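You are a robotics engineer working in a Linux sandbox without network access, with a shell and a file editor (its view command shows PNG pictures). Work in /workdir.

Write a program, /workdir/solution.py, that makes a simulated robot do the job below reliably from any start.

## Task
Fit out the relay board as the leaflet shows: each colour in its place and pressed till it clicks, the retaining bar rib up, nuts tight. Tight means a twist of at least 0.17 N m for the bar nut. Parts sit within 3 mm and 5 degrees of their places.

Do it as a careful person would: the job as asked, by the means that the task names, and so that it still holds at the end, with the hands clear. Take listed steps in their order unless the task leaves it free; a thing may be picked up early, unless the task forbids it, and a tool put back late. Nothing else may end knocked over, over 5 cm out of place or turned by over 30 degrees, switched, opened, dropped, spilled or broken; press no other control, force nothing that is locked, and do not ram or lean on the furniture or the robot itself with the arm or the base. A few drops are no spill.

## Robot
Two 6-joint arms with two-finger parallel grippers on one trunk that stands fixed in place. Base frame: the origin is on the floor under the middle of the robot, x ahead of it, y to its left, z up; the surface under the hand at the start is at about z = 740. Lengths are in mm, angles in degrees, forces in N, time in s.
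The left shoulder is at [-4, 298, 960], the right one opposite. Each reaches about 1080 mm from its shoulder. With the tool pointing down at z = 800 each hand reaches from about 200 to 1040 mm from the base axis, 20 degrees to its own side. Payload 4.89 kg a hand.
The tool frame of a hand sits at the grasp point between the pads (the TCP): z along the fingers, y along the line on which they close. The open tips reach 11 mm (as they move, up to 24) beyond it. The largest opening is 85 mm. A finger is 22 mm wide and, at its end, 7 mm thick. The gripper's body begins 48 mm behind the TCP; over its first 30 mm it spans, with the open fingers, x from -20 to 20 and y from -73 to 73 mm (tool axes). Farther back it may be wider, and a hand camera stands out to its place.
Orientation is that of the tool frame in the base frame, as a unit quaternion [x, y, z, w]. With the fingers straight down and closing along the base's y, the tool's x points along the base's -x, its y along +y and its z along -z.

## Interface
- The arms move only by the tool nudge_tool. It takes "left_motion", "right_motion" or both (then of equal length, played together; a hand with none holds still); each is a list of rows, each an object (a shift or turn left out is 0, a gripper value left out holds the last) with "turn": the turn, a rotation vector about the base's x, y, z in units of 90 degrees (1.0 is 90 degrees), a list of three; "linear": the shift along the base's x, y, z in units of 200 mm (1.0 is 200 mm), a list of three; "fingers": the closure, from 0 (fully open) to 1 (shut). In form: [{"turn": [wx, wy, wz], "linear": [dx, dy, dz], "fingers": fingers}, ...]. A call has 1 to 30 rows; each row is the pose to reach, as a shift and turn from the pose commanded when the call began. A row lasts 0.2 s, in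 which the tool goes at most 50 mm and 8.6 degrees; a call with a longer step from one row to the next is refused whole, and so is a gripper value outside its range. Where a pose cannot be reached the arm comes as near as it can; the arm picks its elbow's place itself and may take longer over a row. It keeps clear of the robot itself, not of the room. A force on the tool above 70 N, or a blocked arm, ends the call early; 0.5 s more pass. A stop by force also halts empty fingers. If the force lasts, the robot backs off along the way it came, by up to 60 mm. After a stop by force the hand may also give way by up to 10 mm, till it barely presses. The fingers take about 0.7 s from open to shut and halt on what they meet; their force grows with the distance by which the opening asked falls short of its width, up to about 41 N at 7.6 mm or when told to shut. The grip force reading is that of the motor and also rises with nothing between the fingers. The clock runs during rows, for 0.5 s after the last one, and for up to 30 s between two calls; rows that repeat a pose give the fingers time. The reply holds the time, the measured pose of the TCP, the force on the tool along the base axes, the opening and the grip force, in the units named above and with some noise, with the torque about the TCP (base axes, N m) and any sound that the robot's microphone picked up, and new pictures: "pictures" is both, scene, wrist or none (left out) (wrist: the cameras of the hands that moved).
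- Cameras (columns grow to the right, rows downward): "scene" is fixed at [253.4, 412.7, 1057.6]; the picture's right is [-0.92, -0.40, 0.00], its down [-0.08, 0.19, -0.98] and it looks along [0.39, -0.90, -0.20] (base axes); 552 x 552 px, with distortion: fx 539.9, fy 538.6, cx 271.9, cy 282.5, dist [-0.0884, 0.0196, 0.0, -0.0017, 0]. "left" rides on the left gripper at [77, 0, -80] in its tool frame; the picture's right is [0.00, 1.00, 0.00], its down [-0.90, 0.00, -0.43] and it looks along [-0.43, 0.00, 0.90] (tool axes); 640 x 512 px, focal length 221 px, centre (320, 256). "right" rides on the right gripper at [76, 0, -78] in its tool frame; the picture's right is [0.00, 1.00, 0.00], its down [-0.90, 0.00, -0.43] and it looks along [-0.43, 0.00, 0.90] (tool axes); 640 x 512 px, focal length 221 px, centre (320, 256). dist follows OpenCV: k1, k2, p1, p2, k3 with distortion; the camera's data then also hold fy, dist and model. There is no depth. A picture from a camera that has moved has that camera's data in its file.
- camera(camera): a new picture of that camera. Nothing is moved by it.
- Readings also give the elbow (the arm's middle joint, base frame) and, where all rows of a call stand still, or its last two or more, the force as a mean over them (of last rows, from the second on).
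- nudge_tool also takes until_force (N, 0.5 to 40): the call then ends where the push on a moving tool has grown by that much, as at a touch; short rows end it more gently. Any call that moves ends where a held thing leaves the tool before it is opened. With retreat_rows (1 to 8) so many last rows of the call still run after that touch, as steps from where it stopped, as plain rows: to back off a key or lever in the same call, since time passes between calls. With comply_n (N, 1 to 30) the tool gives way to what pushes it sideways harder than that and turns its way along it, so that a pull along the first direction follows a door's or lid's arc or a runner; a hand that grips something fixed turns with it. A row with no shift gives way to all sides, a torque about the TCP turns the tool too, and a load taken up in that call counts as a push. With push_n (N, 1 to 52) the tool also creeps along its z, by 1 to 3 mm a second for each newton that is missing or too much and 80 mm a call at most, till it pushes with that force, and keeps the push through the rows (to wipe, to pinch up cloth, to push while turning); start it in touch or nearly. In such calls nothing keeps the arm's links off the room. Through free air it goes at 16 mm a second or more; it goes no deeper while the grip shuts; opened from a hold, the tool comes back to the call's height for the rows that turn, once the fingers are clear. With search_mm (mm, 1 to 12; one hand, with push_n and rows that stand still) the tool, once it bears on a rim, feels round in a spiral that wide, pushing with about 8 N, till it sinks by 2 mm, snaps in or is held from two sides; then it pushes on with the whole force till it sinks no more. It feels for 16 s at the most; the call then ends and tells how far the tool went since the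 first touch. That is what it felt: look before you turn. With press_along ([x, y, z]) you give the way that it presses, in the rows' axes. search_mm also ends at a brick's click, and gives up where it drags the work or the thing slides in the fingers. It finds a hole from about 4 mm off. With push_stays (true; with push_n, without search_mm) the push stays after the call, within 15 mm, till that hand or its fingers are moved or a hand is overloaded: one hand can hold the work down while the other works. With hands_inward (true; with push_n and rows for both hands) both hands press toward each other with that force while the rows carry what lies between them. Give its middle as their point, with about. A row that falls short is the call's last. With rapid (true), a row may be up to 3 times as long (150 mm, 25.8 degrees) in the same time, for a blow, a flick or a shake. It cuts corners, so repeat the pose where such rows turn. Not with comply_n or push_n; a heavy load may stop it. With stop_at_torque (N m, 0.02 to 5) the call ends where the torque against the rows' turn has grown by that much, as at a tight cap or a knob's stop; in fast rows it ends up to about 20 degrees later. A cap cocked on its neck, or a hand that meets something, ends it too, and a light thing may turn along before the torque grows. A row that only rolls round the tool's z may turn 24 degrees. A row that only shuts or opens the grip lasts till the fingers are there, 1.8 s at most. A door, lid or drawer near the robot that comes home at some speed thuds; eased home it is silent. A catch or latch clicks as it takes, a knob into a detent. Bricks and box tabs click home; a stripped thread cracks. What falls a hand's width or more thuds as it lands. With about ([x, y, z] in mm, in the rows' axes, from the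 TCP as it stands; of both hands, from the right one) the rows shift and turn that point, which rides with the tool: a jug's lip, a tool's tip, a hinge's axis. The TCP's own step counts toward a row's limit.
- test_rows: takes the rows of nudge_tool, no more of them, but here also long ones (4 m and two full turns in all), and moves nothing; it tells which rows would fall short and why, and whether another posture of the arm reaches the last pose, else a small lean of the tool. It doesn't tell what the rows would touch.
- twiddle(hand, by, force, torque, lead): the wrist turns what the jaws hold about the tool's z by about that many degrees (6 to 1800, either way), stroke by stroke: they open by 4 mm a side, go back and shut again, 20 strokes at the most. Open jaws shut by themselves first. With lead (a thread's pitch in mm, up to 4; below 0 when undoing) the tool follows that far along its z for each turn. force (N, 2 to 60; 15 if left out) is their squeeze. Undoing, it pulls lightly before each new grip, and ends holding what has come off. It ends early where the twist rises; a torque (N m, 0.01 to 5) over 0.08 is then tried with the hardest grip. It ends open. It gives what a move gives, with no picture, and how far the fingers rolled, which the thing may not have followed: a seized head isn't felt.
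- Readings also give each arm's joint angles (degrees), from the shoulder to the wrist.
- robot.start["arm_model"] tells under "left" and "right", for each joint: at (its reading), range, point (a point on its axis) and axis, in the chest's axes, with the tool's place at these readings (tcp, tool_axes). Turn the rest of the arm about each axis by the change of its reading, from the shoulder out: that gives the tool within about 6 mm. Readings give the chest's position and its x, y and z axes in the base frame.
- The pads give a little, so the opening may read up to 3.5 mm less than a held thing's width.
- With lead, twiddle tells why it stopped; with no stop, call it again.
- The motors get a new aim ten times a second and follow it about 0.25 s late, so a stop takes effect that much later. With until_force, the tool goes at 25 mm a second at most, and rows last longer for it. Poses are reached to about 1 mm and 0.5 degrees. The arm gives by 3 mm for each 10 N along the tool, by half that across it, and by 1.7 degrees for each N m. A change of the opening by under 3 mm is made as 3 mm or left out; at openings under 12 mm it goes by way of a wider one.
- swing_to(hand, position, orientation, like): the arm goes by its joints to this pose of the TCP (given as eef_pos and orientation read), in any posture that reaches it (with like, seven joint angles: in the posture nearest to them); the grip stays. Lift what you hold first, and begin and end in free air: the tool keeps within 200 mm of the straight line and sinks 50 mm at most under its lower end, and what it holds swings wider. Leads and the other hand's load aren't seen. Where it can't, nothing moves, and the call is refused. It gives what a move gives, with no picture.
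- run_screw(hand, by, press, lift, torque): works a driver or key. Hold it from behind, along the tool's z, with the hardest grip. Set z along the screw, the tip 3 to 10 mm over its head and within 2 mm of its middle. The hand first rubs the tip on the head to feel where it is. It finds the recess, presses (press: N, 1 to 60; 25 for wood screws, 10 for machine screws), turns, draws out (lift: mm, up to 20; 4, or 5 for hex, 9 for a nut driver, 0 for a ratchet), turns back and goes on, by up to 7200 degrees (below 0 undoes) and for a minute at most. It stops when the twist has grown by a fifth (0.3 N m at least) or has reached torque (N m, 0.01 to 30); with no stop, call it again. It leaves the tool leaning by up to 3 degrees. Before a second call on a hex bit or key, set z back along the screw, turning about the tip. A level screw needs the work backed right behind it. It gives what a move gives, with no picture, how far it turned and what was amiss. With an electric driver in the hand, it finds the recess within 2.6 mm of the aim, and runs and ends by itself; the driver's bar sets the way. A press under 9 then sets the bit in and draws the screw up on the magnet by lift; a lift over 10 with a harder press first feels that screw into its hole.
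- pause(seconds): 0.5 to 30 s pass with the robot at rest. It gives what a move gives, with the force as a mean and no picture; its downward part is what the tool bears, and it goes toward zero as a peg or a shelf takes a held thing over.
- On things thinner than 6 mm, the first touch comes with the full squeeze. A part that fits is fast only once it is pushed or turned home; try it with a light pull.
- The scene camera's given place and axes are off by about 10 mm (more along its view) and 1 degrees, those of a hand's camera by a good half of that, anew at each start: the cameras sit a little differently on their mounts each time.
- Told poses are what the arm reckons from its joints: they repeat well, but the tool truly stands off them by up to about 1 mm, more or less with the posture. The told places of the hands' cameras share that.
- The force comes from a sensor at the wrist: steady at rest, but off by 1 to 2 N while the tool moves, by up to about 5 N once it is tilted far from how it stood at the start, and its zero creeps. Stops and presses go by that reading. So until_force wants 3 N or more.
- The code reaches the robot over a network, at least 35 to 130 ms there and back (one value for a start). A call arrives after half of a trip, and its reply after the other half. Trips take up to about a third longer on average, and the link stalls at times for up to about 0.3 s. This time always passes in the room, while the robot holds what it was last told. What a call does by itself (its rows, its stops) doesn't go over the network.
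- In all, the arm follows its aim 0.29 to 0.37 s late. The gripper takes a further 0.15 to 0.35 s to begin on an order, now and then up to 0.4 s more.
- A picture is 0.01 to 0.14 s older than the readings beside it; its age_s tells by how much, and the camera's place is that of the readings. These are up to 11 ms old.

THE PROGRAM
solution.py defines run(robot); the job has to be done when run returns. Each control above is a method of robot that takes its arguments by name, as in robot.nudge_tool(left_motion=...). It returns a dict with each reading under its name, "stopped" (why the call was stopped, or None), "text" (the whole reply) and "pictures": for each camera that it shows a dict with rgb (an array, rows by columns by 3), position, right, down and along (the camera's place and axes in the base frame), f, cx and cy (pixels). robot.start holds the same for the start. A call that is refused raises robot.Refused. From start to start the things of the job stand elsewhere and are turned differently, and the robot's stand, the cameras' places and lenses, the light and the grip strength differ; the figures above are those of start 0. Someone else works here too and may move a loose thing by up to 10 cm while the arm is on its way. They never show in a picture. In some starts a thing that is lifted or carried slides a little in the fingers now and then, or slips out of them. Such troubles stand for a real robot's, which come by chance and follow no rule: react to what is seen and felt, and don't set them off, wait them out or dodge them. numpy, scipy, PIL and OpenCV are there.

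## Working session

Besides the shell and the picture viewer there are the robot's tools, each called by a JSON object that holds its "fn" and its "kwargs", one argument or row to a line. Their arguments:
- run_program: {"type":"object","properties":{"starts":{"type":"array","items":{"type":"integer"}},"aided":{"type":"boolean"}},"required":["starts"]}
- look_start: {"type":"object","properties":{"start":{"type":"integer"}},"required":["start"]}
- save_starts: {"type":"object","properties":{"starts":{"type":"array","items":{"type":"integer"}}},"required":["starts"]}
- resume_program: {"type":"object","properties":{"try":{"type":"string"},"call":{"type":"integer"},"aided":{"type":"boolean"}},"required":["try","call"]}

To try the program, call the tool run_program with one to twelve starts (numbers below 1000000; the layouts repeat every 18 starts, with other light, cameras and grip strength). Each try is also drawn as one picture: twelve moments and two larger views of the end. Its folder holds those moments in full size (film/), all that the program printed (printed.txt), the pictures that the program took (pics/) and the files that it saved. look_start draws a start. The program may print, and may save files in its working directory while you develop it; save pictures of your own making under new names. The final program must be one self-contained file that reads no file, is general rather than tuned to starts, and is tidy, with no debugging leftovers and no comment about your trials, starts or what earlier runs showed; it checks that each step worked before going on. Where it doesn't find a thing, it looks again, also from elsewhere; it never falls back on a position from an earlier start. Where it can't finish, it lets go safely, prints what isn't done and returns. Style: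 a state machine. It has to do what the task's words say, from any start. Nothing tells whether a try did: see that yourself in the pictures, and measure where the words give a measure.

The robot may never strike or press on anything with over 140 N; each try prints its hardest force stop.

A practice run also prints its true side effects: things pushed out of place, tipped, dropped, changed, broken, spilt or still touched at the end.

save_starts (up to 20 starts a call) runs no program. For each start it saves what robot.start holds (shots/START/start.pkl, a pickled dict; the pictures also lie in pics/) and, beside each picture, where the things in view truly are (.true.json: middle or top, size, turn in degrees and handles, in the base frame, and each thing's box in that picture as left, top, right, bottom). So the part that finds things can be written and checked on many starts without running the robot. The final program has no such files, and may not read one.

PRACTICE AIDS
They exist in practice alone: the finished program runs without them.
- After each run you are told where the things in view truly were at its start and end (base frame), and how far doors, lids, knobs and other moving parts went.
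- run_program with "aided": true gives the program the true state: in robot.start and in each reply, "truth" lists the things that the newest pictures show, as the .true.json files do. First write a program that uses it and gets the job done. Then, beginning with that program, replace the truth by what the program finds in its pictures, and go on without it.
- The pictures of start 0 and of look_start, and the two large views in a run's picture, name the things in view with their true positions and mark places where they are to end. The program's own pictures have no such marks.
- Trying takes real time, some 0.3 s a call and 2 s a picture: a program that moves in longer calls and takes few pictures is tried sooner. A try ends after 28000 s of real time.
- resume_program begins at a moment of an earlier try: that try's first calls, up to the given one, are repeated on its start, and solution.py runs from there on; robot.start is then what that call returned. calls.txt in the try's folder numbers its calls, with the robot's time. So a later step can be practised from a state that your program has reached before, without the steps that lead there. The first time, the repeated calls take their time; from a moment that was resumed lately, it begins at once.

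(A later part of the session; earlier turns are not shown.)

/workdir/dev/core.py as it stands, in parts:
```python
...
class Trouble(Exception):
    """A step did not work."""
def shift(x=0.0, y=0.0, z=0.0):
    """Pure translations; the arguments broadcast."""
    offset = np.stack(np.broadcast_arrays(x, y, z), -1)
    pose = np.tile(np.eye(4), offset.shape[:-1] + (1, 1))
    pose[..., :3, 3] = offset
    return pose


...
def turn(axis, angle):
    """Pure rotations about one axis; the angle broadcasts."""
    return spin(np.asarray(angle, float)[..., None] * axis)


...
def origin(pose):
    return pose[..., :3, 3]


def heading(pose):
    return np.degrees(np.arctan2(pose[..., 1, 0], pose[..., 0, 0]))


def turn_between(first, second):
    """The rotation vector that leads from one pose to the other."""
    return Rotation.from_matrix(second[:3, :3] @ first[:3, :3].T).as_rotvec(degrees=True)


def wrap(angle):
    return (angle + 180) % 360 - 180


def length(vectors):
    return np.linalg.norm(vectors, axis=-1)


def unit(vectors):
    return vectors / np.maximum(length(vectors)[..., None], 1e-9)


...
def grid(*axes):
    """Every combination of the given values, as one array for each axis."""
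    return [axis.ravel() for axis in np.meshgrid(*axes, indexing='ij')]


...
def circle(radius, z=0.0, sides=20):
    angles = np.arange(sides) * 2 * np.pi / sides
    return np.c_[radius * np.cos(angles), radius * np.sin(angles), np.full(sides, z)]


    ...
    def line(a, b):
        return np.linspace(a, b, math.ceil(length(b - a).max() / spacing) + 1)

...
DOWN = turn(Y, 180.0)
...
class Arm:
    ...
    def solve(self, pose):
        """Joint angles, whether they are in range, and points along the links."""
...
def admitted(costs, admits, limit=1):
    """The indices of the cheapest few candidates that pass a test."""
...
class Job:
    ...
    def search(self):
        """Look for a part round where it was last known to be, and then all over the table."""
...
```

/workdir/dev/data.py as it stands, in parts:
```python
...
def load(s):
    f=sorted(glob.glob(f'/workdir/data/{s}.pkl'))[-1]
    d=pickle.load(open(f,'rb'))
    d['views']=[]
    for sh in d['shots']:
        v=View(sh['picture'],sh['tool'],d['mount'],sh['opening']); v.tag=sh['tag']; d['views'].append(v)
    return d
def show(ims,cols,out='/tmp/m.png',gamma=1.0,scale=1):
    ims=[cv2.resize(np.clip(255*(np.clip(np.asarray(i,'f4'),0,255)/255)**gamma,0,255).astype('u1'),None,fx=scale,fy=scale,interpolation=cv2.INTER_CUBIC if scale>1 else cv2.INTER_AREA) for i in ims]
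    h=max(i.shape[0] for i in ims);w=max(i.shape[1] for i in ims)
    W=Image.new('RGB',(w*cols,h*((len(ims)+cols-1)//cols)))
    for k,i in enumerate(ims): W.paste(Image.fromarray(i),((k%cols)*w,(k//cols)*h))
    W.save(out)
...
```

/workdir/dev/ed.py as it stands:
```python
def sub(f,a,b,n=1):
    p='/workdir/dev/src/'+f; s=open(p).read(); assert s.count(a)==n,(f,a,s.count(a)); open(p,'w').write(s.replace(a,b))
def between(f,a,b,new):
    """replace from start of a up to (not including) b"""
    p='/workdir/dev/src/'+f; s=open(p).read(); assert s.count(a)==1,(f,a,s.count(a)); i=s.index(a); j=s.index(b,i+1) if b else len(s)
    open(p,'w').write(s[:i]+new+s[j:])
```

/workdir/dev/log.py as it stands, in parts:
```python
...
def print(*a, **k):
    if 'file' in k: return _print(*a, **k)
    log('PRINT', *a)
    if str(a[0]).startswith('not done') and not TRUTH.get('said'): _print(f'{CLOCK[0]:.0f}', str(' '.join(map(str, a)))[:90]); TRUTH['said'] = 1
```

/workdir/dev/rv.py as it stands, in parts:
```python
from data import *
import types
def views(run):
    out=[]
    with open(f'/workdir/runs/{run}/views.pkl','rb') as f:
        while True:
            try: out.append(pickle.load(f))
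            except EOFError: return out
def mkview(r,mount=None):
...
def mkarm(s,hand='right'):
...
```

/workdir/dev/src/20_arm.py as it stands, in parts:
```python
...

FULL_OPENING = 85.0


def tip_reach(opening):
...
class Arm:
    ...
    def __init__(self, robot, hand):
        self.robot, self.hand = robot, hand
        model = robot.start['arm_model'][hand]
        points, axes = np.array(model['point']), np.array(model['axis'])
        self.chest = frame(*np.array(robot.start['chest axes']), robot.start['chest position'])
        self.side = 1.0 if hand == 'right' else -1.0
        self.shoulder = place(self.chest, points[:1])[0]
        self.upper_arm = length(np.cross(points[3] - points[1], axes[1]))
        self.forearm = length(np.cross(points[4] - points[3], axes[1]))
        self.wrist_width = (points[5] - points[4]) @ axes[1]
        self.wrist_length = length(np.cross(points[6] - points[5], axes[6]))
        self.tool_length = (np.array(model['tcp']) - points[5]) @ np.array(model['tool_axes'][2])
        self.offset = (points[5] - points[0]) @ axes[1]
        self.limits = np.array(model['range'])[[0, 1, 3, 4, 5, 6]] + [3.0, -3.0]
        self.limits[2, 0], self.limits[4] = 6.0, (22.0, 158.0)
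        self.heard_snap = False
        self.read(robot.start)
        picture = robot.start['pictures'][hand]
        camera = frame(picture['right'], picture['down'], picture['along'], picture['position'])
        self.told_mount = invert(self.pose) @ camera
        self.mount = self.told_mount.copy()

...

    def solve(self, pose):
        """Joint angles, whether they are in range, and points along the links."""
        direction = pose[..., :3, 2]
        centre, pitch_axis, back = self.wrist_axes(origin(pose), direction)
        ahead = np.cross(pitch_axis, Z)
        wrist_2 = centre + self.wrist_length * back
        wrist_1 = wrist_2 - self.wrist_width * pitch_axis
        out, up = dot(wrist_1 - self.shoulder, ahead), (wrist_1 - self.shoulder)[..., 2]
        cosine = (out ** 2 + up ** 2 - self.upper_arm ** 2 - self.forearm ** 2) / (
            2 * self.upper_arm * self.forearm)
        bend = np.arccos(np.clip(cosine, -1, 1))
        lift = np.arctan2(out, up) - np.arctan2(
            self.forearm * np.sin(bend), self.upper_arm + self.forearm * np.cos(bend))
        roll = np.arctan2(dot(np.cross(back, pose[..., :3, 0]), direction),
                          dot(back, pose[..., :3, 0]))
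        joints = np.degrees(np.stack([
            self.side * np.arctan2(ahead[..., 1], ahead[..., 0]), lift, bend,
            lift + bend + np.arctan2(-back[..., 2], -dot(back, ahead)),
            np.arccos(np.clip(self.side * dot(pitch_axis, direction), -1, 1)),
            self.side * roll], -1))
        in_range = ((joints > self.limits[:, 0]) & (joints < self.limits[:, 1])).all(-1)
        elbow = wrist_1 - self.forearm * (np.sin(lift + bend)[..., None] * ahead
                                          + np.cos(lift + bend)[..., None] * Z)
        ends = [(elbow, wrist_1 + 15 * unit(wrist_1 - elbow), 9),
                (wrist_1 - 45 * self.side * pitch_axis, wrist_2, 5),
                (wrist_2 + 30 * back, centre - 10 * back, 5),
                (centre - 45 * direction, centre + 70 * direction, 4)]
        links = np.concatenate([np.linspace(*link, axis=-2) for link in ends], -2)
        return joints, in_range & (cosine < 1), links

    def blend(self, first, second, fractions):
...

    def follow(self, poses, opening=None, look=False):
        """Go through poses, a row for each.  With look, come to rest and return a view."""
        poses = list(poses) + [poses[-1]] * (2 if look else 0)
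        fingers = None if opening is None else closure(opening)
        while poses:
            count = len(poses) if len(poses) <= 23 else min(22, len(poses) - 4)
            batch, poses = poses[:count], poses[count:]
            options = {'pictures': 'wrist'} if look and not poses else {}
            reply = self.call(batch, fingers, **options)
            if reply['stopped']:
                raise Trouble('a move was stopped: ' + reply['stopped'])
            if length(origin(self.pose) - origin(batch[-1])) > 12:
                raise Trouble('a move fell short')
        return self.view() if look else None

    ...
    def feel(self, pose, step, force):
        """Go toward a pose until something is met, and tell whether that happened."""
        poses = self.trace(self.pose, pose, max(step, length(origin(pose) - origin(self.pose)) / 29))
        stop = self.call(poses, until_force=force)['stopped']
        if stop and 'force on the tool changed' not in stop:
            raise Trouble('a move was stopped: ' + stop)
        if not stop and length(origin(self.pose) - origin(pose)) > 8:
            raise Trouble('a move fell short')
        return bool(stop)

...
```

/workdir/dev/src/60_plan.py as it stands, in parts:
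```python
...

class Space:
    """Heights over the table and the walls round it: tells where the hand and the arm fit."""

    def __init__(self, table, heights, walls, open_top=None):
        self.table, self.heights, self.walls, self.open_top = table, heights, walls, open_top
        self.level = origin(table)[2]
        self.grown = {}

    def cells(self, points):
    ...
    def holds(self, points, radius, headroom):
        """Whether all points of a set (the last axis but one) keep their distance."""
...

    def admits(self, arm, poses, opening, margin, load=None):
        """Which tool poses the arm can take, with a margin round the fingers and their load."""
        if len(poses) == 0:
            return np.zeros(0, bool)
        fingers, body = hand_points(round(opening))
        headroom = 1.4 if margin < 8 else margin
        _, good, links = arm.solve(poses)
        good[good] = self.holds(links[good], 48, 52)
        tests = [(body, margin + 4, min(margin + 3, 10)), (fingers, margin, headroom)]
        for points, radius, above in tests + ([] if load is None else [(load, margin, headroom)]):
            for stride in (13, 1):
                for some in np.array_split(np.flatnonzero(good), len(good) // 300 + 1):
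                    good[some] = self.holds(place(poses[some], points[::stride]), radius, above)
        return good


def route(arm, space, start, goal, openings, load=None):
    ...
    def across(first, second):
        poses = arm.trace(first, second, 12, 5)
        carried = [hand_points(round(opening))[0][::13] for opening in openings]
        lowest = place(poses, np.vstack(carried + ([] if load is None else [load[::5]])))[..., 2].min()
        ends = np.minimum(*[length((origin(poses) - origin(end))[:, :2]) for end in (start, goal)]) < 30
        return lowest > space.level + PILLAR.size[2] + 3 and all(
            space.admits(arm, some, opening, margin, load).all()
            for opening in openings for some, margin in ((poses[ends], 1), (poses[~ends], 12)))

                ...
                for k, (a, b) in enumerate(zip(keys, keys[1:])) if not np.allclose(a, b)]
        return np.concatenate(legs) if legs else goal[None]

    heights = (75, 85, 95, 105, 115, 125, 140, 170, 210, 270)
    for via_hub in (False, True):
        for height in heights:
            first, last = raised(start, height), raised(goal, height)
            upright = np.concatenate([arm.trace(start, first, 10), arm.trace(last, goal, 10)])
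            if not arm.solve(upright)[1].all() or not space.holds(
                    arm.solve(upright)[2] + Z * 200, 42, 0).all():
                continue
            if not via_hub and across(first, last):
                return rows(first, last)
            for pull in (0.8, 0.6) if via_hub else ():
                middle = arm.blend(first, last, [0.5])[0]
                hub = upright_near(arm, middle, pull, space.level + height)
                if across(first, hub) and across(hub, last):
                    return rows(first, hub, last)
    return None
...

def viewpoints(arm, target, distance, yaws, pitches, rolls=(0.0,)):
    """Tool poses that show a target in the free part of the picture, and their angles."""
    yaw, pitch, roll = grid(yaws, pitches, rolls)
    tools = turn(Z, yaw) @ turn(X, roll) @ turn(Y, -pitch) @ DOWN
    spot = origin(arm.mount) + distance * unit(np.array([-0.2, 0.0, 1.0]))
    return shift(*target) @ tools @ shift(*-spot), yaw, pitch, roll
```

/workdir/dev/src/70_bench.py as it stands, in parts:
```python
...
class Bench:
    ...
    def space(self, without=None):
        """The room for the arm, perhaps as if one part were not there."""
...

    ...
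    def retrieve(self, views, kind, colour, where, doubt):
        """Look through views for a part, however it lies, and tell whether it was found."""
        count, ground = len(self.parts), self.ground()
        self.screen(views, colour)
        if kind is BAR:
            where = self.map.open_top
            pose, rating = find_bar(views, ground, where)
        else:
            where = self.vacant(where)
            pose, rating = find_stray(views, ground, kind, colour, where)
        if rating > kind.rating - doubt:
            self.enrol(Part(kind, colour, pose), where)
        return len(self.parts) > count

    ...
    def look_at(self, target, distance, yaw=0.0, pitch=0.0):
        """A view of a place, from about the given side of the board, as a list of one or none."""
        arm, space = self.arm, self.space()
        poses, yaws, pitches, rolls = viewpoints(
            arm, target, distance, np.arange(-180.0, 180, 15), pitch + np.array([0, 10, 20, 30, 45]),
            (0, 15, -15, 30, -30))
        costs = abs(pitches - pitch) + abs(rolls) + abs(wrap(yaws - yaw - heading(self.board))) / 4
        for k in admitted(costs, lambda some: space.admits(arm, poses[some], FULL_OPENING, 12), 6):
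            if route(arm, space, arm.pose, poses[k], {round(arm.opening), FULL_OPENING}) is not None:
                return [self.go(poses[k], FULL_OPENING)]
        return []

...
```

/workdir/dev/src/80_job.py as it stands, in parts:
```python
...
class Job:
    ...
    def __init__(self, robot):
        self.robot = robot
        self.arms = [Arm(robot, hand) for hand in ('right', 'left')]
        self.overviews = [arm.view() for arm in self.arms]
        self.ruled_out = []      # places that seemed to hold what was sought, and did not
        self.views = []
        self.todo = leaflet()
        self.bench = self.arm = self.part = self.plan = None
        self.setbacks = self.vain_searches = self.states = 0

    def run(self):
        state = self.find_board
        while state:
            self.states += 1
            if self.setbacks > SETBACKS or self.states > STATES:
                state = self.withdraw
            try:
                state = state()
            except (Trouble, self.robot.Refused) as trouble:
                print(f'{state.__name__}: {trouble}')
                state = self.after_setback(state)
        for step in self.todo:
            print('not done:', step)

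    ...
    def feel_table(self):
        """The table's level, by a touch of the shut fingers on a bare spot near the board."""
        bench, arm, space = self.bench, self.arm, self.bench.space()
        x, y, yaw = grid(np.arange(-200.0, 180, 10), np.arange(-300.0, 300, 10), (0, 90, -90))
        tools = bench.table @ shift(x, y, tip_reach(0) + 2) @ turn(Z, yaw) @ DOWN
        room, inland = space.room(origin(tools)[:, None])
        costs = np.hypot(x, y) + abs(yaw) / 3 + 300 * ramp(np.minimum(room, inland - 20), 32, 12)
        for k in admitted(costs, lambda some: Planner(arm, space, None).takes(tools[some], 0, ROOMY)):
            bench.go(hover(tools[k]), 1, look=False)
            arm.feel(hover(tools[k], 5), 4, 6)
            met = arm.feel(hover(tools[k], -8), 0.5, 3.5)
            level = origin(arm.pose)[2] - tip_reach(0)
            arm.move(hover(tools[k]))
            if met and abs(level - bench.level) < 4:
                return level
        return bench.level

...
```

```bash
cd /workdir; cat > /tmp/a.py <<'E'
from rv import *
import re,collections
np.set_printoptions(precision=0,suppress=True)
a=mkarm(6); R=[]
for s in (6,5):
    for hand,pose,text,_ in pickle.load(open(f'/workdir/runs/024_start{s}/tests.pkl','rb')):
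        j,g,l=a.solve(pose)
        m=re.search(r'\(row \d+: ([^;]*);',text)
        why=m.group(1)[:40] if m else 'ok' if 'every' in text else text[:50]
        R.append((why,j,l,pose,text))
print(collections.Counter(r[0] for r in R))
im=np.full((600,1200,3),255,'u1')
for why,j,l,pose,text in R:
    if why!='ok' and 'body' not in why: continue
    w=l[8:]; c=(0,160,0) if why=='ok' else (255,0,0)
    d=length((w-a.shoulder)[:,:2]); k=length(w-a.shoulder).argmin(); t=length(w[:,:2]); q=t.argmin()
    if t.min()>290: cv2.circle(im,(int(d[k]*2),int((1150-w[k,2])*1.5)),3,c,-1)
    if d.min()>200: cv2.circle(im,(600+int((t[q]-50)*2),int((1150-w[q,2])*1.5)),3,c,-1)
for x in range(0,1200,100): cv2.line(im,(x,0),(x,600),(200,200,200)); cv2.putText(im,str(x//2 if x<600 else (x-600)//2+50),(x+2,12),0,0.4,(0,0,0))
for z in range(750,1150,50): y=int((1150-z)*1.5); cv2.line(im,(0,y),(1200,y),(200,200,200)); cv2.putText(im,str(z),(2,y-2),0,0.4,(0,0,0))
Image.fromarray(im).save('/tmp/m.png'); pickle.dump(R,open('/tmp/R.pkl','wb'))
E
dev/py /tmp/a.py
```

```text
Counter({'ok': 1562, "the arm would meet the robot's body": 238})
```

View /tmp/m.png

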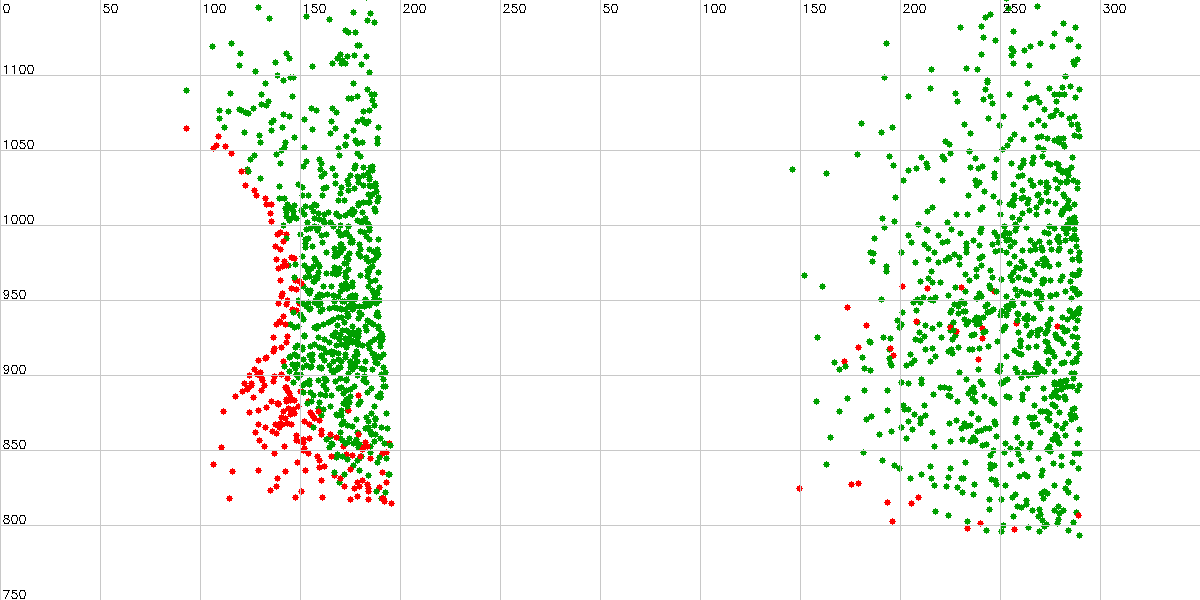

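```bash
cd /workdir; cat > /tmp/a.py <<'E'
from rv import *
np.set_printoptions(precision=0,suppress=True)
a=mkarm(6); R=pickle.load(open('/tmp/R.pkl','rb'))
bad=np.array(['body' in r[0] for r in R]); L=np.array([r[2] for r in R]); J=np.array([r[1] for r in R])
near=length(L[:,8:]-a.shoulder).min(1)<155
print('near',(near&bad).sum(),(near&~bad).sum())
rest=~near
best=[]
for x0 in range(-40,120,20):
  for h in range(700,900,20):
    for end in (380,420,460,500):
      d=np.sqrt((L[...,0]-x0)**2+(L[...,2]-h)**2+np.maximum(abs(L[...,1])-end,0)**2).min(1)
      for r in range(110,300,10):
        miss=(rest&bad&(d>=r)).sum(); waste=(rest&~bad&(d<r)).sum(); best.append((miss*5+waste,miss,waste,x0,h,end,r))
for b in sorted(best)[:5]: print(b)
_,_,_,x0,h,end,r=sorted(best)[0]
d=np.sqrt((L[...,0]-x0)**2+(L[...,2]-h)**2+np.maximum(abs(L[...,1])-end,0)**2).min(1)
for k in np.flatnonzero(rest&bad&(d>=r))[:30]: print(J[k],L[k,8],L[k,13],round(d[k]))
print('ok with j4>235', ((J[:,3]>235)&~bad).sum(), 'j3+j4', [(t,((J[:,3]-J[:,1]-J[:,2]>t)&bad&rest).sum(),((J[:,3]-J[:,1]-J[:,2]>t)&~bad&rest).sum()) for t in (40,50,60)])
E
dev/py /tmp/a.py
```

```text
near 81 54
(np.int64(182), np.int64(10), np.int64(132), 80, 760, 500, 150)
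(np.int64(192), np.int64(8), np.int64(152), 100, 760, 500, 140)
(np.int64(192), np.int64(12), np.int64(132), 100, 740, 500, 150)
(np.int64(193), np.int64(17), np.int64(108), 100, 780, 500, 120)
(np.int64(194), np.int64(12), np.int64(134), 60, 720, 500, 190)
[ -8.  51. 157. 250.  62. 170.] [ 196. -433.  869.] [ 221. -308.  882.] 157
[ -16.   48.  157.  232.   47. -167.] [ 201. -453.  875.] [ 242. -333.  889.] 167
[-20.  48. 158. 219.  40. 131.] [ 191. -459.  878.] [ 240. -342.  892.] 162
[-33.  49. 158. 264.  76. 108.] [ 179. -489.  876.] [ 254. -386.  890.] 153
[ -9.  53. 157. 260.  83. -72.] [ 197. -435.  861.] [ 225. -311.  874.] 154
[ -24.   52.  155.  251.  113. -149.] [ 199. -475.  860.] [ 258. -362.  873.] 155
[ -4.  50. 157. 268. 106.  47.] [ 199. -422.  871.] [ 214. -296.  885.] 155
[-20.  50. 156. 244.  56.  31.] [ 201. -464.  869.] [ 251. -346.  882.] 163
[ -1.  46. 158. 263.  75. -55.] [ 198. -417.  884.] [ 207. -290.  898.] 158
[-13.  52. 154. 236.  47.  38.] [ 211. -448.  857.] [ 246. -326.  870.] 162
ok with j4>235 193 j3+j4 [(40, np.int64(115), np.int64(386)), (50, np.int64(62), np.int64(177)), (60, np.int64(11), np.int64(37))]
```

```bash
cd /workdir; cat > /tmp/a.py <<'E'
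from rv import *
np.set_printoptions(precision=0,suppress=True)
a=mkarm(6); R=pickle.load(open('/tmp/R.pkl','rb'))
bad=np.array(['body' in r[0] for r in R]); L=np.array([r[2] for r in R]); J=np.array([r[1] for r in R])
best=[]
for drop in range(120,320,20):
  for x0 in (0,20,40):
    for r1 in (148,150,152,154):
      near=length(L[:,8:]-a.shoulder).min(1)<r1
      d=length(L[:,8:]-a.shoulder+[-x0,0,drop]).min(1)
      for r in range(140,320,5):
        out=near|(d<r); miss=(bad&~out).sum(); waste=(~bad&out).sum(); best.append((int(miss*4+waste),int(miss),int(waste),drop,x0,r1,r))
for b in sorted(best)[:4]+[b for b in sorted(best) if b[4]==0][:3]: print(b)
_,_,_,drop,x0,r1,r=[b for b in sorted(best) if b[4]==0][0]
out=(length(L[:,8:]-a.shoulder).min(1)<r1)|(length(L[:,8:]-a.shoulder+[-x0,0,drop]).min(1)<r)
for k in np.flatnonzero(bad&~out)[:40:2]: print(J[k],L[k,8],L[k,13],origin(R[k][3]))
E
dev/py /tmp/a.py
```

```text
(215, 27, 107, 300, 20, 152, 255)
(217, 31, 93, 300, 20, 150, 255)
(217, 36, 73, 260, 0, 150, 230)
(218, 27, 110, 260, 40, 150, 220)
(217, 36, 73, 260, 0, 150, 230)
(219, 32, 91, 300, 0, 150, 265)
(219, 33, 87, 260, 0, 152, 230)
[ 45.  48. 133. 245. 111.  32.] [ 275. -197.  836.] [ 186. -107.  851.] [421.   6. 838.]
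[ 53.  50. 121. 208. 145.  90.] [ 286. -105.  830.] [183. -31. 845.] [439. -18. 793.]
[ 15.  45. 153. 261.  63. -94.] [ 227. -368.  872.] [ 199. -245.  886.] [401. -78. 877.]
[ 50.  54. 127. 234. 129. -51.] [ 273. -159.  802.] [177. -76. 817.] [429. -14. 784.]
[ 42.  55. 140. 237. 144. -52.] [ 238. -252.  811.] [ 157. -155.  826.] [ 414. -188.  789.]
[ 32.  56. 143. 259. 121. -72.] [ 243. -297.  811.] [ 180. -187.  825.] [ 441. -173.  807.]
[ 27.  55. 146. 253. 133. 144.] [ 237. -321.  822.] [ 184. -205.  836.] [ 438. -261.  805.]
[  2.  43. 159. 240.  59.  13.] [ 196. -409.  895.] [ 198. -282.  909.] [ 400. -150.  808.]
[ -16.   22.  159.  198.   71. -159.] [ 207. -454.  946.] [ 241. -331.  961.] [ 417. -297.  770.]
[  51.   51.  121.  220.  109. -105.] [ 298. -118.  822.] [199. -39. 837.] [410.  93. 755.]
[ 13.  49. 153. 269.  70. -40.] [ 223. -376.  863.] [ 201. -251.  877.] [ 425. -116.  879.]
[ 33.  55. 141. 245. 132. -32.] [ 253. -286.  813.] [ 187. -177.  827.] [ 444. -203.  785.]
[  43.   56.  137.  245.  130. -117.] [ 248. -237.  803.] [ 164. -142.  817.] [ 422. -114.  783.]
[  59.   54.  107.  186.  143. -127.] [302.  -9. 826.] [191.  53. 841.] [435.  83. 752.]
[ 47.  55. 135. 239. 144.  10.] [ 245. -212.  802.] [ 155. -124.  817.] [ 416. -132.  799.]
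[ 60.  52. 114. 206. 143.  12.] [273. -43. 829.] [161.  18. 843.] [414.  67. 796.]
[ 41.  54. 130. 236.  93. 109.] [ 294. -209.  807.] [ 212. -113.  822.] [411.  43. 753.]
[  52.   54.  117.  222.  136. -146.] [307. -92. 811.] [205. -16. 825.] [462.  31. 798.]
```

```bash
cd /workdir; cat dev/ed.py; cat dev/plan_test.py; cat dev/stress.py
```

```text
def sub(f,a,b,n=1):
    p='/workdir/dev/src/'+f; s=open(p).read(); assert s.count(a)==n,(f,a,s.count(a)); open(p,'w').write(s.replace(a,b))
def between(f,a,b,new):
    """replace from start of a up to (not including) b"""
    p='/workdir/dev/src/'+f; s=open(p).read(); assert s.count(a)==1,(f,a,s.count(a)); i=s.index(a); j=s.index(b,i+1) if b else len(s)
    open(p,'w').write(s[:i]+new+s[j:])
from data import *
import sys,types
for s in map(int,sys.argv[1:]):
    e=pickle.load(open(f'/workdir/data/det{s}.pkl','rb'))
    robot=types.SimpleNamespace(start=pickle.load(open(f'/workdir/shots/{s}/start.pkl','rb')))
    arm=Arm(robot,e['hand']); arm.mount=load(s)['mount']; b=Bench(arm,e['board']); b.map=e['map0']
    arm.pose=b.board@shift(z=200)@DOWN
    for n,ps in e['res'].items(): b.parts+=[Part(*kind_of(n),p) for p in ps]
    out=[];t0=time.time()
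    def go(pose,ops,load=None,without=None):
        w=route(arm,b.space(),arm.pose,pose,ops,load)
        if w is None: out.append('NOWAY'); pickle.dump((arm.pose,pose,ops,load,b.space().heights),open(f'/tmp/noway{s}_{len(out)}.pkl','wb'))
        arm.pose=pose; return 0 if w is None else len(w)
    def do(part,plan):
        tool=part.pose@plan.grip
        n=go(hover(tool),[plan.opening]); b.pick_up(part)
        n+=go(shift(z=max(48,step.entry+20) if plan.final else 48)@plan.target@plan.grip,[plan.width],place(invert(plan.grip),part.kind.shape.surface))
        b.held=None; part.pose=plan.target; part.fitted=plan.final
        tag={ROOMY:'',NARROW:'n',TIGHT:'T'}[plan.room]
        if plan.final: out.append('F'+tag)
        else: out.append(f"{'S' if abs(plan.target[2,2])>.9 else 'L'}{tag}({lean(tool):.0f},{lean(plan.target@plan.grip):.0f},w{plan.width:.0f})")
        if n>60: out.append(f'[{n}]')
    bar=[p for p in b.parts if p.kind is BAR][0]; d=loadp(s); bar.pose=fit_bar(views_of(d["views"],bar.middle,4,110),bar.pose,b.ground())[0]
    if (b.outline(bar,0)&footprint(rectangle(*CIRCUIT_HALF))).any():
        plan=Planner(arm,b.space(bar),BAR).plan(bar.pose,None,(ROOMY,NARROW,TIGHT))
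        out.append('bar aside:')
        if plan: do(bar,plan)
        else: out.append('NONE')
    for step in leaflet():
        out.append('|'+step.kind.name[0])
        for k in range(4):
            cands=[p for p in b.parts if p.kind is step.kind and p.colour==step.colour and not p.fitted]
            cands.sort(key=lambda p:length(p.middle-origin(arm.pose)))
            for rooms in ((ROOMY,NARROW),(TIGHT,)):
                for part in cands:
                    plan=Planner(arm,b.space(part),part.kind).plan(part.pose,b.board@step.place,rooms)
                    if plan: break
                if plan: break
            if not plan:
                out.append(f'NONE@{place(invert(b.table),part.middle[None])[0].round()}'); part.fitted=True; b.map.heights[b.outline(part,8)]=0; part.pose=b.board@step.place; break
            do(part,plan)
            if plan.final: break
    print(s,' '.join(out),round(time.time()-t0),flush=True)


# ---- development: drop parts on the board on purpose
RNG = np.random.default_rng(int(abs(time.time() * 1000)) % 100000)
DROPPED = set()
CHANCE = {'relay': 0.3, 'fuse': 0.4, 'terminal': 0.4, 'pillar': 0.5, 'bar': 0.6, 'nut': 0.5}
_carry = Job.carry
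def carry(self):
    bench, arm, part, plan = self.bench, self.arm, self.part, self.plan
    if plan.final and id(self.step) not in DROPPED:
        DROPPED.add(id(self.step))
        if RNG.random() < CHANCE[part.kind.name]:
            goal = shift(z=max(HOVER, self.step.entry + 20)) @ plan.target @ plan.grip
            way = route(arm, bench.space(), arm.pose, goal, [round(arm.opening)], place(invert(plan.grip), part.kind.shape.surface))
            if way is not None:
                local = place(invert(bench.board), origin(way))
                over = np.flatnonzero((abs(local[:, 0]) < 90) & (abs(local[:, 1]) < 140))
                k = max(int(RNG.choice(over)) - 1, 1)
                if k > 20: arm.follow(way[:k - 10]); way, k = way[k - 10:], 10
                poses = list(way[:k + 4]) + [way[:k + 4][-1]] * 2
                rows = [{'linear': ((origin(p) - origin(arm.pose)) / 200).tolist(), 'turn': (turn_between(arm.pose, p) / 90).tolist(), 'fingers': 1.0 if n < k else closure(plan.width + 10)} for n, p in enumerate(poses)]
                arm.read(self.robot.nudge_tool(**{arm.hand + '_motion': rows}))
                log('DROP', part, 'at', place(invert(bench.table), origin(arm.pose)[None])[0])
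                raise Trouble('dropped on purpose')
    return _carry(self)
carry.__name__ = 'carry'
Job.carry = carry
SETBACKS = 7
_after = Job.after_setback
def after(self, state):
    if self.setbacks >= SETBACKS and self.bench and self.bench.parts and not self.bench.held and len(self.todo) > 1 and self.step.kind not in (PILLAR, BAR):
        log('SKIP', self.todo.pop(0)); _print('skipped a step')
        self.bench.parts = [p for p in self.bench.parts if p.fitted or p.flat or p.kind is BAR]
        self.setbacks = self.vain_searches = 0; self.part = None
    return _after(self, state)
Job.after_setback = after
```

```bash
cd /workdir; cp -r dev/src bak/src_06; cat > /tmp/e.py <<'E'
import sys; sys.path.insert(0,'/workdir/dev')
from ed import *
f='20_arm.py'
sub(f,"""        self.limits[2, 0], self.limits[4] = 6.0, (22.0, 158.0)
""","""        self.limits[2, 0], self.limits[4] = -20.0, (22.0, 146.0)
        self.missed = []         # poses that the arm has fallen short of
""")
sub(f,'''    def solve(self, pose):
        """Joint angles, whether they are in range, and points along the links."""
''','''    def solve(self, pose, slack=0.0):
        """Joint angles, whether the arm can take them, and points along the links.  Poses that are
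        only passed through are given some slack, so that there is a way back from any pose."""
''')
sub(f,"""        in_range = ((joints > self.limits[:, 0]) & (joints < self.limits[:, 1])).all(-1)
""","")
sub(f,"wrist_1 + 15 * unit","wrist_1 + 25 * unit")
sub(f,"""        return joints, in_range & (cosine < 1), links
""","""        good = (((joints > self.limits[:, 0] - slack) & (joints < self.limits[:, 1] + slack)).all(-1)
                & (np.hypot(out, up) < self.upper_arm + self.forearm - 1 + slack))
        for drop, radius in SHOULDER_BULK:
            good &= length(links[..., 9:, :] - self.shoulder + drop * Z).min(-1) > radius - slack
        for missed in () if slack else self.missed:
            good &= (abs(pose - missed)[..., :3, :] > [0.2, 0.2, 0.2, 40]).any((-1, -2))
        return joints, good, links
""")
sub(f,"FULL_OPENING = 85.0\n","""FULL_OPENING = 85.0
SHOULDER_BULK = ((0, 153), (260, 230))   # balls that the wrist keeps out of: how far down, and radius
""")
sub(f,"""            if length(origin(self.pose) - origin(batch[-1])) > 12:
                raise Trouble('a move fell short')
""","""            self.make_sure_of(batch[-1])
""")
sub(f,"""        if not stop and length(origin(self.pose) - origin(pose)) > 8:
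            raise Trouble('a move fell short')
""","""        if not stop:
            self.make_sure_of(pose)
""")
sub(f,'''    def follow(self''','''    def make_sure_of(self, pose):
        if length(origin(self.pose) - origin(pose)) > 9 or length(turn_between(self.pose, pose)) > 6:
            self.missed.append(pose)
            raise Trouble('a move fell short')

    def follow(self''')
f='60_plan.py'
sub(f,"def admits(self, arm, poses, opening, margin, load=None):","def admits(self, arm, poses, opening, margin, load=None, slack=0.0):")
sub(f,"""arm.solve(poses)
        good[good] = self.holds(links[good], 48, 52)""","""arm.solve(poses, slack)
        good[good] = self.holds(links[good], 50 - slack, 58 - slack)""")
sub(f,"space.admits(arm, some, opening, margin, load).all()","space.admits(arm, some, opening, margin, load, SLACK).all()")
sub(f,"""            if not arm.solve(upright)[1].all() or not space.holds(
                    arm.solve(upright)[2] + Z * 200, 42, 0).all():
""","""            _, good, links = arm.solve(upright, SLACK)
            if not good.all() or not space.holds(links + Z * 200, 42, 0).all():
""")
sub(f,"class Space:","SLACK = 2.0\n\n\nclass Space:")
between(f,"def viewpoints(",None,'''def viewpoints(arm, target, *ranges):
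    """Tool poses that show a target in the free part of the picture, with the distance, yaw, pitch
    and roll of each."""
    distance, yaw, pitch, roll = grid(*ranges)
    tools = turn(Z, yaw) @ turn(X, roll) @ turn(Y, -pitch) @ DOWN
    spots = origin(arm.mount) + distance[:, None] * unit(np.array([-0.2, 0.0, 1.0]))
    return shift(*target) @ tools @ shift(*-spots.T), distance, yaw, pitch, roll
''')
f='70_bench.py'
between(f,"        poses, yaws, pitches, rolls = viewpoints(","        for k in admitted(",'''        poses, distances, yaws, pitches, rolls = viewpoints(
            arm, target, distance + np.array([0, 50, 110]), np.arange(-180.0, 180, 15),
            pitch + np.array([0, 10, 20, 30, 45]), (0, 15, -15, 30, -30))
        costs = (abs(pitches - pitch) + abs(rolls) + abs(wrap(yaws - yaw - heading(self.board))) / 4
                 + (distances - distance) / 2)
''')
sub(f,"""        count, ground = len(self.parts), self.ground()
""","""        if not views:
            return False
        count, ground = len(self.parts), self.ground()
""")
f='80_job.py'
sub(f,"except (Trouble, self.robot.Refused) as trouble:","except Exception as trouble:     # a refused call or any other fault is a setback too")
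sub(f,"""        self.ruled_out = []
        self.setbacks = self.vain""","""        self.ruled_out, self.arm.missed = [], []
        self.setbacks = self.vain""")
E
python3 /tmp/e.py && dev/build.sh dev/log.py; nproc; (for g in "0 1 2 3 4" "5 6 7 8 9" "10 11 12 13" "14 15 16 17"; do dev/py dev/plan_test.py $g & done; wait) 2>&1 | cut -c1-520
```

```text
2
10 |r S(30,60,w28) F |r S(40,50,w28) F |r S(30,60,w28) F |r S(30,60,w28) F |f Sn(25,65,w25) F |f S(25,65,w25) F |f S(25,65,w25) F |t L(0,0,w23) S(25,65,w23) F |t S(25,65,w23) F |t L(0,0,w24) S(25,65,w23) F |t S(25,65,w23) F |p F |p F |b F |n F |n F 63
0 |r S(30,60,w28) F |r S(30,60,w28) F |r S(40,50,w28) F |r S(30,60,w28) F |f S(25,65,w25) F |f S(25,65,w25) F |f S(25,65,w25) F |t S(25,65,w23) F |t L(0,0,w23) S(25,65,w23) F |t L(0,0,w24) S(25,65,w23) F |t S(35,55,w23) F |p F |p F |b F |n F |n F 66
14 |r S(30,60,w28) F |r S(40,50,w28) F |r L(5,5,w28) S(40,50,w28) F |r S(40,50,w28) F |f L(0,0,w27) S(25,65,w25) F |f L(0,0,w27) S(25,65,w25) F |f S(25,65,w25) F |t S(45,45,w23) F |t S(25,65,w23) F |t S(25,65,w23) F |t L(15,15,w24) S(25,65,w23) F |p F |p F |b F |n F |n F 72
5 |r S(30,60,w28) F |r S(40,50,w28) F |r L(50,50,w41) [63] S(35,55,w28) F |r S(30,60,w28) F |f S(25,65,w25) F |f S(25,65,w25) F |f L(5,5,w25) S(25,65,w25) F |t L(5,5,w24) S(25,65,w23) F |t L(5,5,w24) S(25,65,w23) F |t L(10,10,w24) S(25,65,w23) F |t L(25,25,w24) S(25,65,w23) F |p F |p F |b F |n F |n S(10,10,w24) F 82
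11 bar aside: S(13,0,w14) |r S(30,60,w28) F |r S(25,65,w28) F |r S(30,60,w28) F |r S(35,55,w28) F |f L(0,0,w25) S(25,65,w25) F |f S(25,65,w25) F |f S(25,65,w25) F |t S(30,60,w23) F |t S(25,65,w23) F |t S(25,65,w23) F |t L(5,5,w23) S(25,65,w23) F |p F |p F |b F |n F |n F 71
6 |r L(0,0,w28) S(40,50,w28) F |r S(35,55,w28) F |r S(30,60,w28) F |r S(40,50,w28) F |f L(0,0,w25) S(25,65,w25) F |f S(25,65,w25) F |f S(25,65,w25) F |t L(0,0,w24) S(25,65,w23) F |t S(25,65,w23) F |t S(25,65,w23) F |t S(25,65,w23) F |p F |p F |b ST(48,10,w14) F |n F |n F 74
1 bar aside: S(7,0,w14) |r S(20,70,w28) F |r L(0,0,w41) S(40,50,w28) F |r S(25,65,w28) F |r S(30,60,w28) F |f L(0,0,w25) S(25,65,w25) F |f S(25,65,w25) F |f S(25,65,w25) F |t S(25,65,w23) F |t L(0,0,w23) S(25,65,w23) F |t S(25,65,w23) F |t L(0,0,w23) S(25,65,w23) F |p F |p S(5,5,w16) F |b F |n S(5,5,w24) F |n S(20,20,w24) F 91
15 bar aside: S(0,0,w14) |r S(35,55,w28) F |r S(25,65,w28) F |r S(40,50,w28) F |r L(0,0,w28) S(40,50,w28) F |f S(25,65,w25) F |f S(45,45,w25) F |f S(45,45,w25) F |t L(0,0,w23) S(25,65,w23) F |t S(25,65,w23) F |t S(50,40,w23) F |t S(25,65,w23) F |p F |p S(10,10,w16) F |b F |n F |n S(20,20,w24) F 87
12 |r L(0,0,w41) S(30,60,w28) F |r S(40,50,w28) F |r S(40,50,w28) F |r L(0,0,w28) S(30,60,w28) F |f S(25,65,w25) [69] F |f S(25,65,w25) F |f L(0,0,w25) S(25,65,w25) F |t S(25,65,w23) F |t S(25,65,w23) F |t S(25,65,w23) F |t S(25,65,w23) F |p F |p S(5,5,w16) F |b F |n F |n F 80
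7 |r S(30,60,w28) F |r S(40,50,w28) F |r S(25,65,w28) F |r S(30,60,w28) F |f S(25,65,w25) F |f S(25,65,w25) F |f L(5,5,w25) S(25,65,w25) F |t L(0,0,w24) S(25,65,w23) F |t L(0,0,w23) S(25,65,w23) F |t S(25,65,w23) F |t L(15,15,w24) S(25,65,w23) F |p F |p F |b F |n S(5,5,w24) F |n S(25,25,w24) F 70
16 bar aside: S(0,0,w14) |r S(30,60,w28) F |r S(35,55,w28) F |r S(40,50,w28) F |r L(0,0,w28) S(30,60,w28) F |f Ln(5,5,w25) S(25,65,w25) F |f S(25,65,w25) F |f S(25,65,w25) F |t L(5,5,w23) S(25,65,w23) F |t L(0,0,w24) S(25,65,w23) F |t L(5,5,w23) S(25,65,w23) F |t S(25,65,w23) F |p F |p F |b F |n F |n F 70
2 |r L(0,0,w28) S(30,60,w28) F |r L(0,0,w28) S(35,55,w28) F |r S(40,50,w28) F |r S(40,50,w28) F |f S(45,45,w25) F |f S(25,65,w25) F |f L(5,5,w27) S(25,65,w25) F |t L(0,0,w24) S(25,65,w23) F |t S(25,65,w23) F |t L(10,10,w23) S(25,65,w23) F |t NONE@[ 125. -224.    8.] |p S(20,20,w16) F |p S(20,20,w16) F |b F |n F |n S(20,20,w24) F 82
13 |r L(20,20,w28) S(40,50,w28) F |r S(40,50,w28) F |r S(30,60,w28) F |r S(40,50,w28) F |f S(25,65,w25) F |f S(25,65,w25) F |f S(25,65,w25) F |t S(25,65,w23) F |t L(0,0,w23) S(25,65,w23) F |t Sn(25,65,w23) F |t L(0,0,w23) S(25,65,w23) F |p F |p F |b F |n F |n F 60
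8 |r S(25,65,w28) F |r S(30,60,w28) F |r S(30,60,w28) F |r S(40,50,w28) F |f Sn(45,45,w25) F |f S(25,65,w25) F |f S(25,65,w25) F |t L(5,5,w24) S(25,65,w23) F |t S(30,60,w23) F |t Ln(0,0,w24) S(25,65,w23) F |t S(25,65,w23) F |p F |p F |b F |n F |n S(15,15,w24) F 61
17 |r L(0,0,w28) S(40,50,w28) F |r L(0,0,w41) S(30,60,w28) F |r S(30,60,w28) F |r S(40,50,w28) F |f Sn(25,65,w25) F |f S(45,45,w25) F |f S(30,60,w25) F |t S(25,65,w23) F |t S(25,65,w23) F |t L(25,25,w24) S(25,65,w23) F |t LT(5,5,w24) S(25,65,w23) F |p F |p F |b S(2,0,w14) F |n F |n F 67
3 |r S(30,60,w28) F |r S(25,65,w28) F |r L(0,0,w28) S(40,50,w28) F |r S(25,65,w28) F |f S(25,65,w25) F |f L(0,0,w27) S(25,65,w25) F |f Sn(25,65,w25) F |t Ln(0,0,w24) S(25,65,w23) F |t S(25,65,w23) F |t L(0,0,w24) S(25,65,w23) F |t L(5,5,w24) S(25,65,w23) F |p F |p F |b F |n F |n F 58
9 |r L(0,0,w41) S(30,60,w28) F |r S(25,65,w28) F |r S(30,60,w28) F |r S(35,55,w28) F |f S(25,65,w25) F |f S(40,50,w25) F |f S(25,65,w25) F |t S(25,65,w23) F |t S(25,65,w23) F |t S(25,65,w23) F |t L(20,20,w24) S(25,65,w23) F |p F |p S(10,10,w16) F |b Sn(43,20,w14) F |n F |n F 34
4 |r S(40,50,w28) F |r S(40,50,w28) F |r S(30,60,w28) F |r S(30,60,w28) F |f S(25,65,w25) F |f S(25,65,w25) F |f S(25,65,w25) F |t S(25,65,w23) F |t L(0,0,w23) S(25,65,w23) F |t L(0,0,w23) S(25,65,w23) F |t S(25,65,w23) F |p F |p F |b F |n F |n S(10,10,w24) F 29
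```

```bash
sort -k2 -n -r /tmp/mem.log | head -3; free -m; ps aux | grep -c "mem.log"; ps aux --sort=-rss | head -4 | cut -c1-150
```

```text
21:19:57 3020 964 593 478 473 388 
21:20:42 2975 1008 518 478 473 388 
21:13:26 2967 1016 395 388 382 380 
               total        used        free      shared  buff/cache   available
Mem:            3984         351        3195          13         669        3633
Swap:              0           0           0
1
USER       PID %CPU %MEM    VSZ   RSS TTY      STAT START   TIME COMMAND
root         1  0.5  0.3  66552 13828 ?        S<Ll 15:24   2:00 /process_api --firecracker-init --addr 0.0.0.0:2024 --max-ws-buffer-size 32768 --bloc
agent    17763  0.0  0.1   7112  4204 ?        R    21:46   0:00 ps aux --sort=-rss
```

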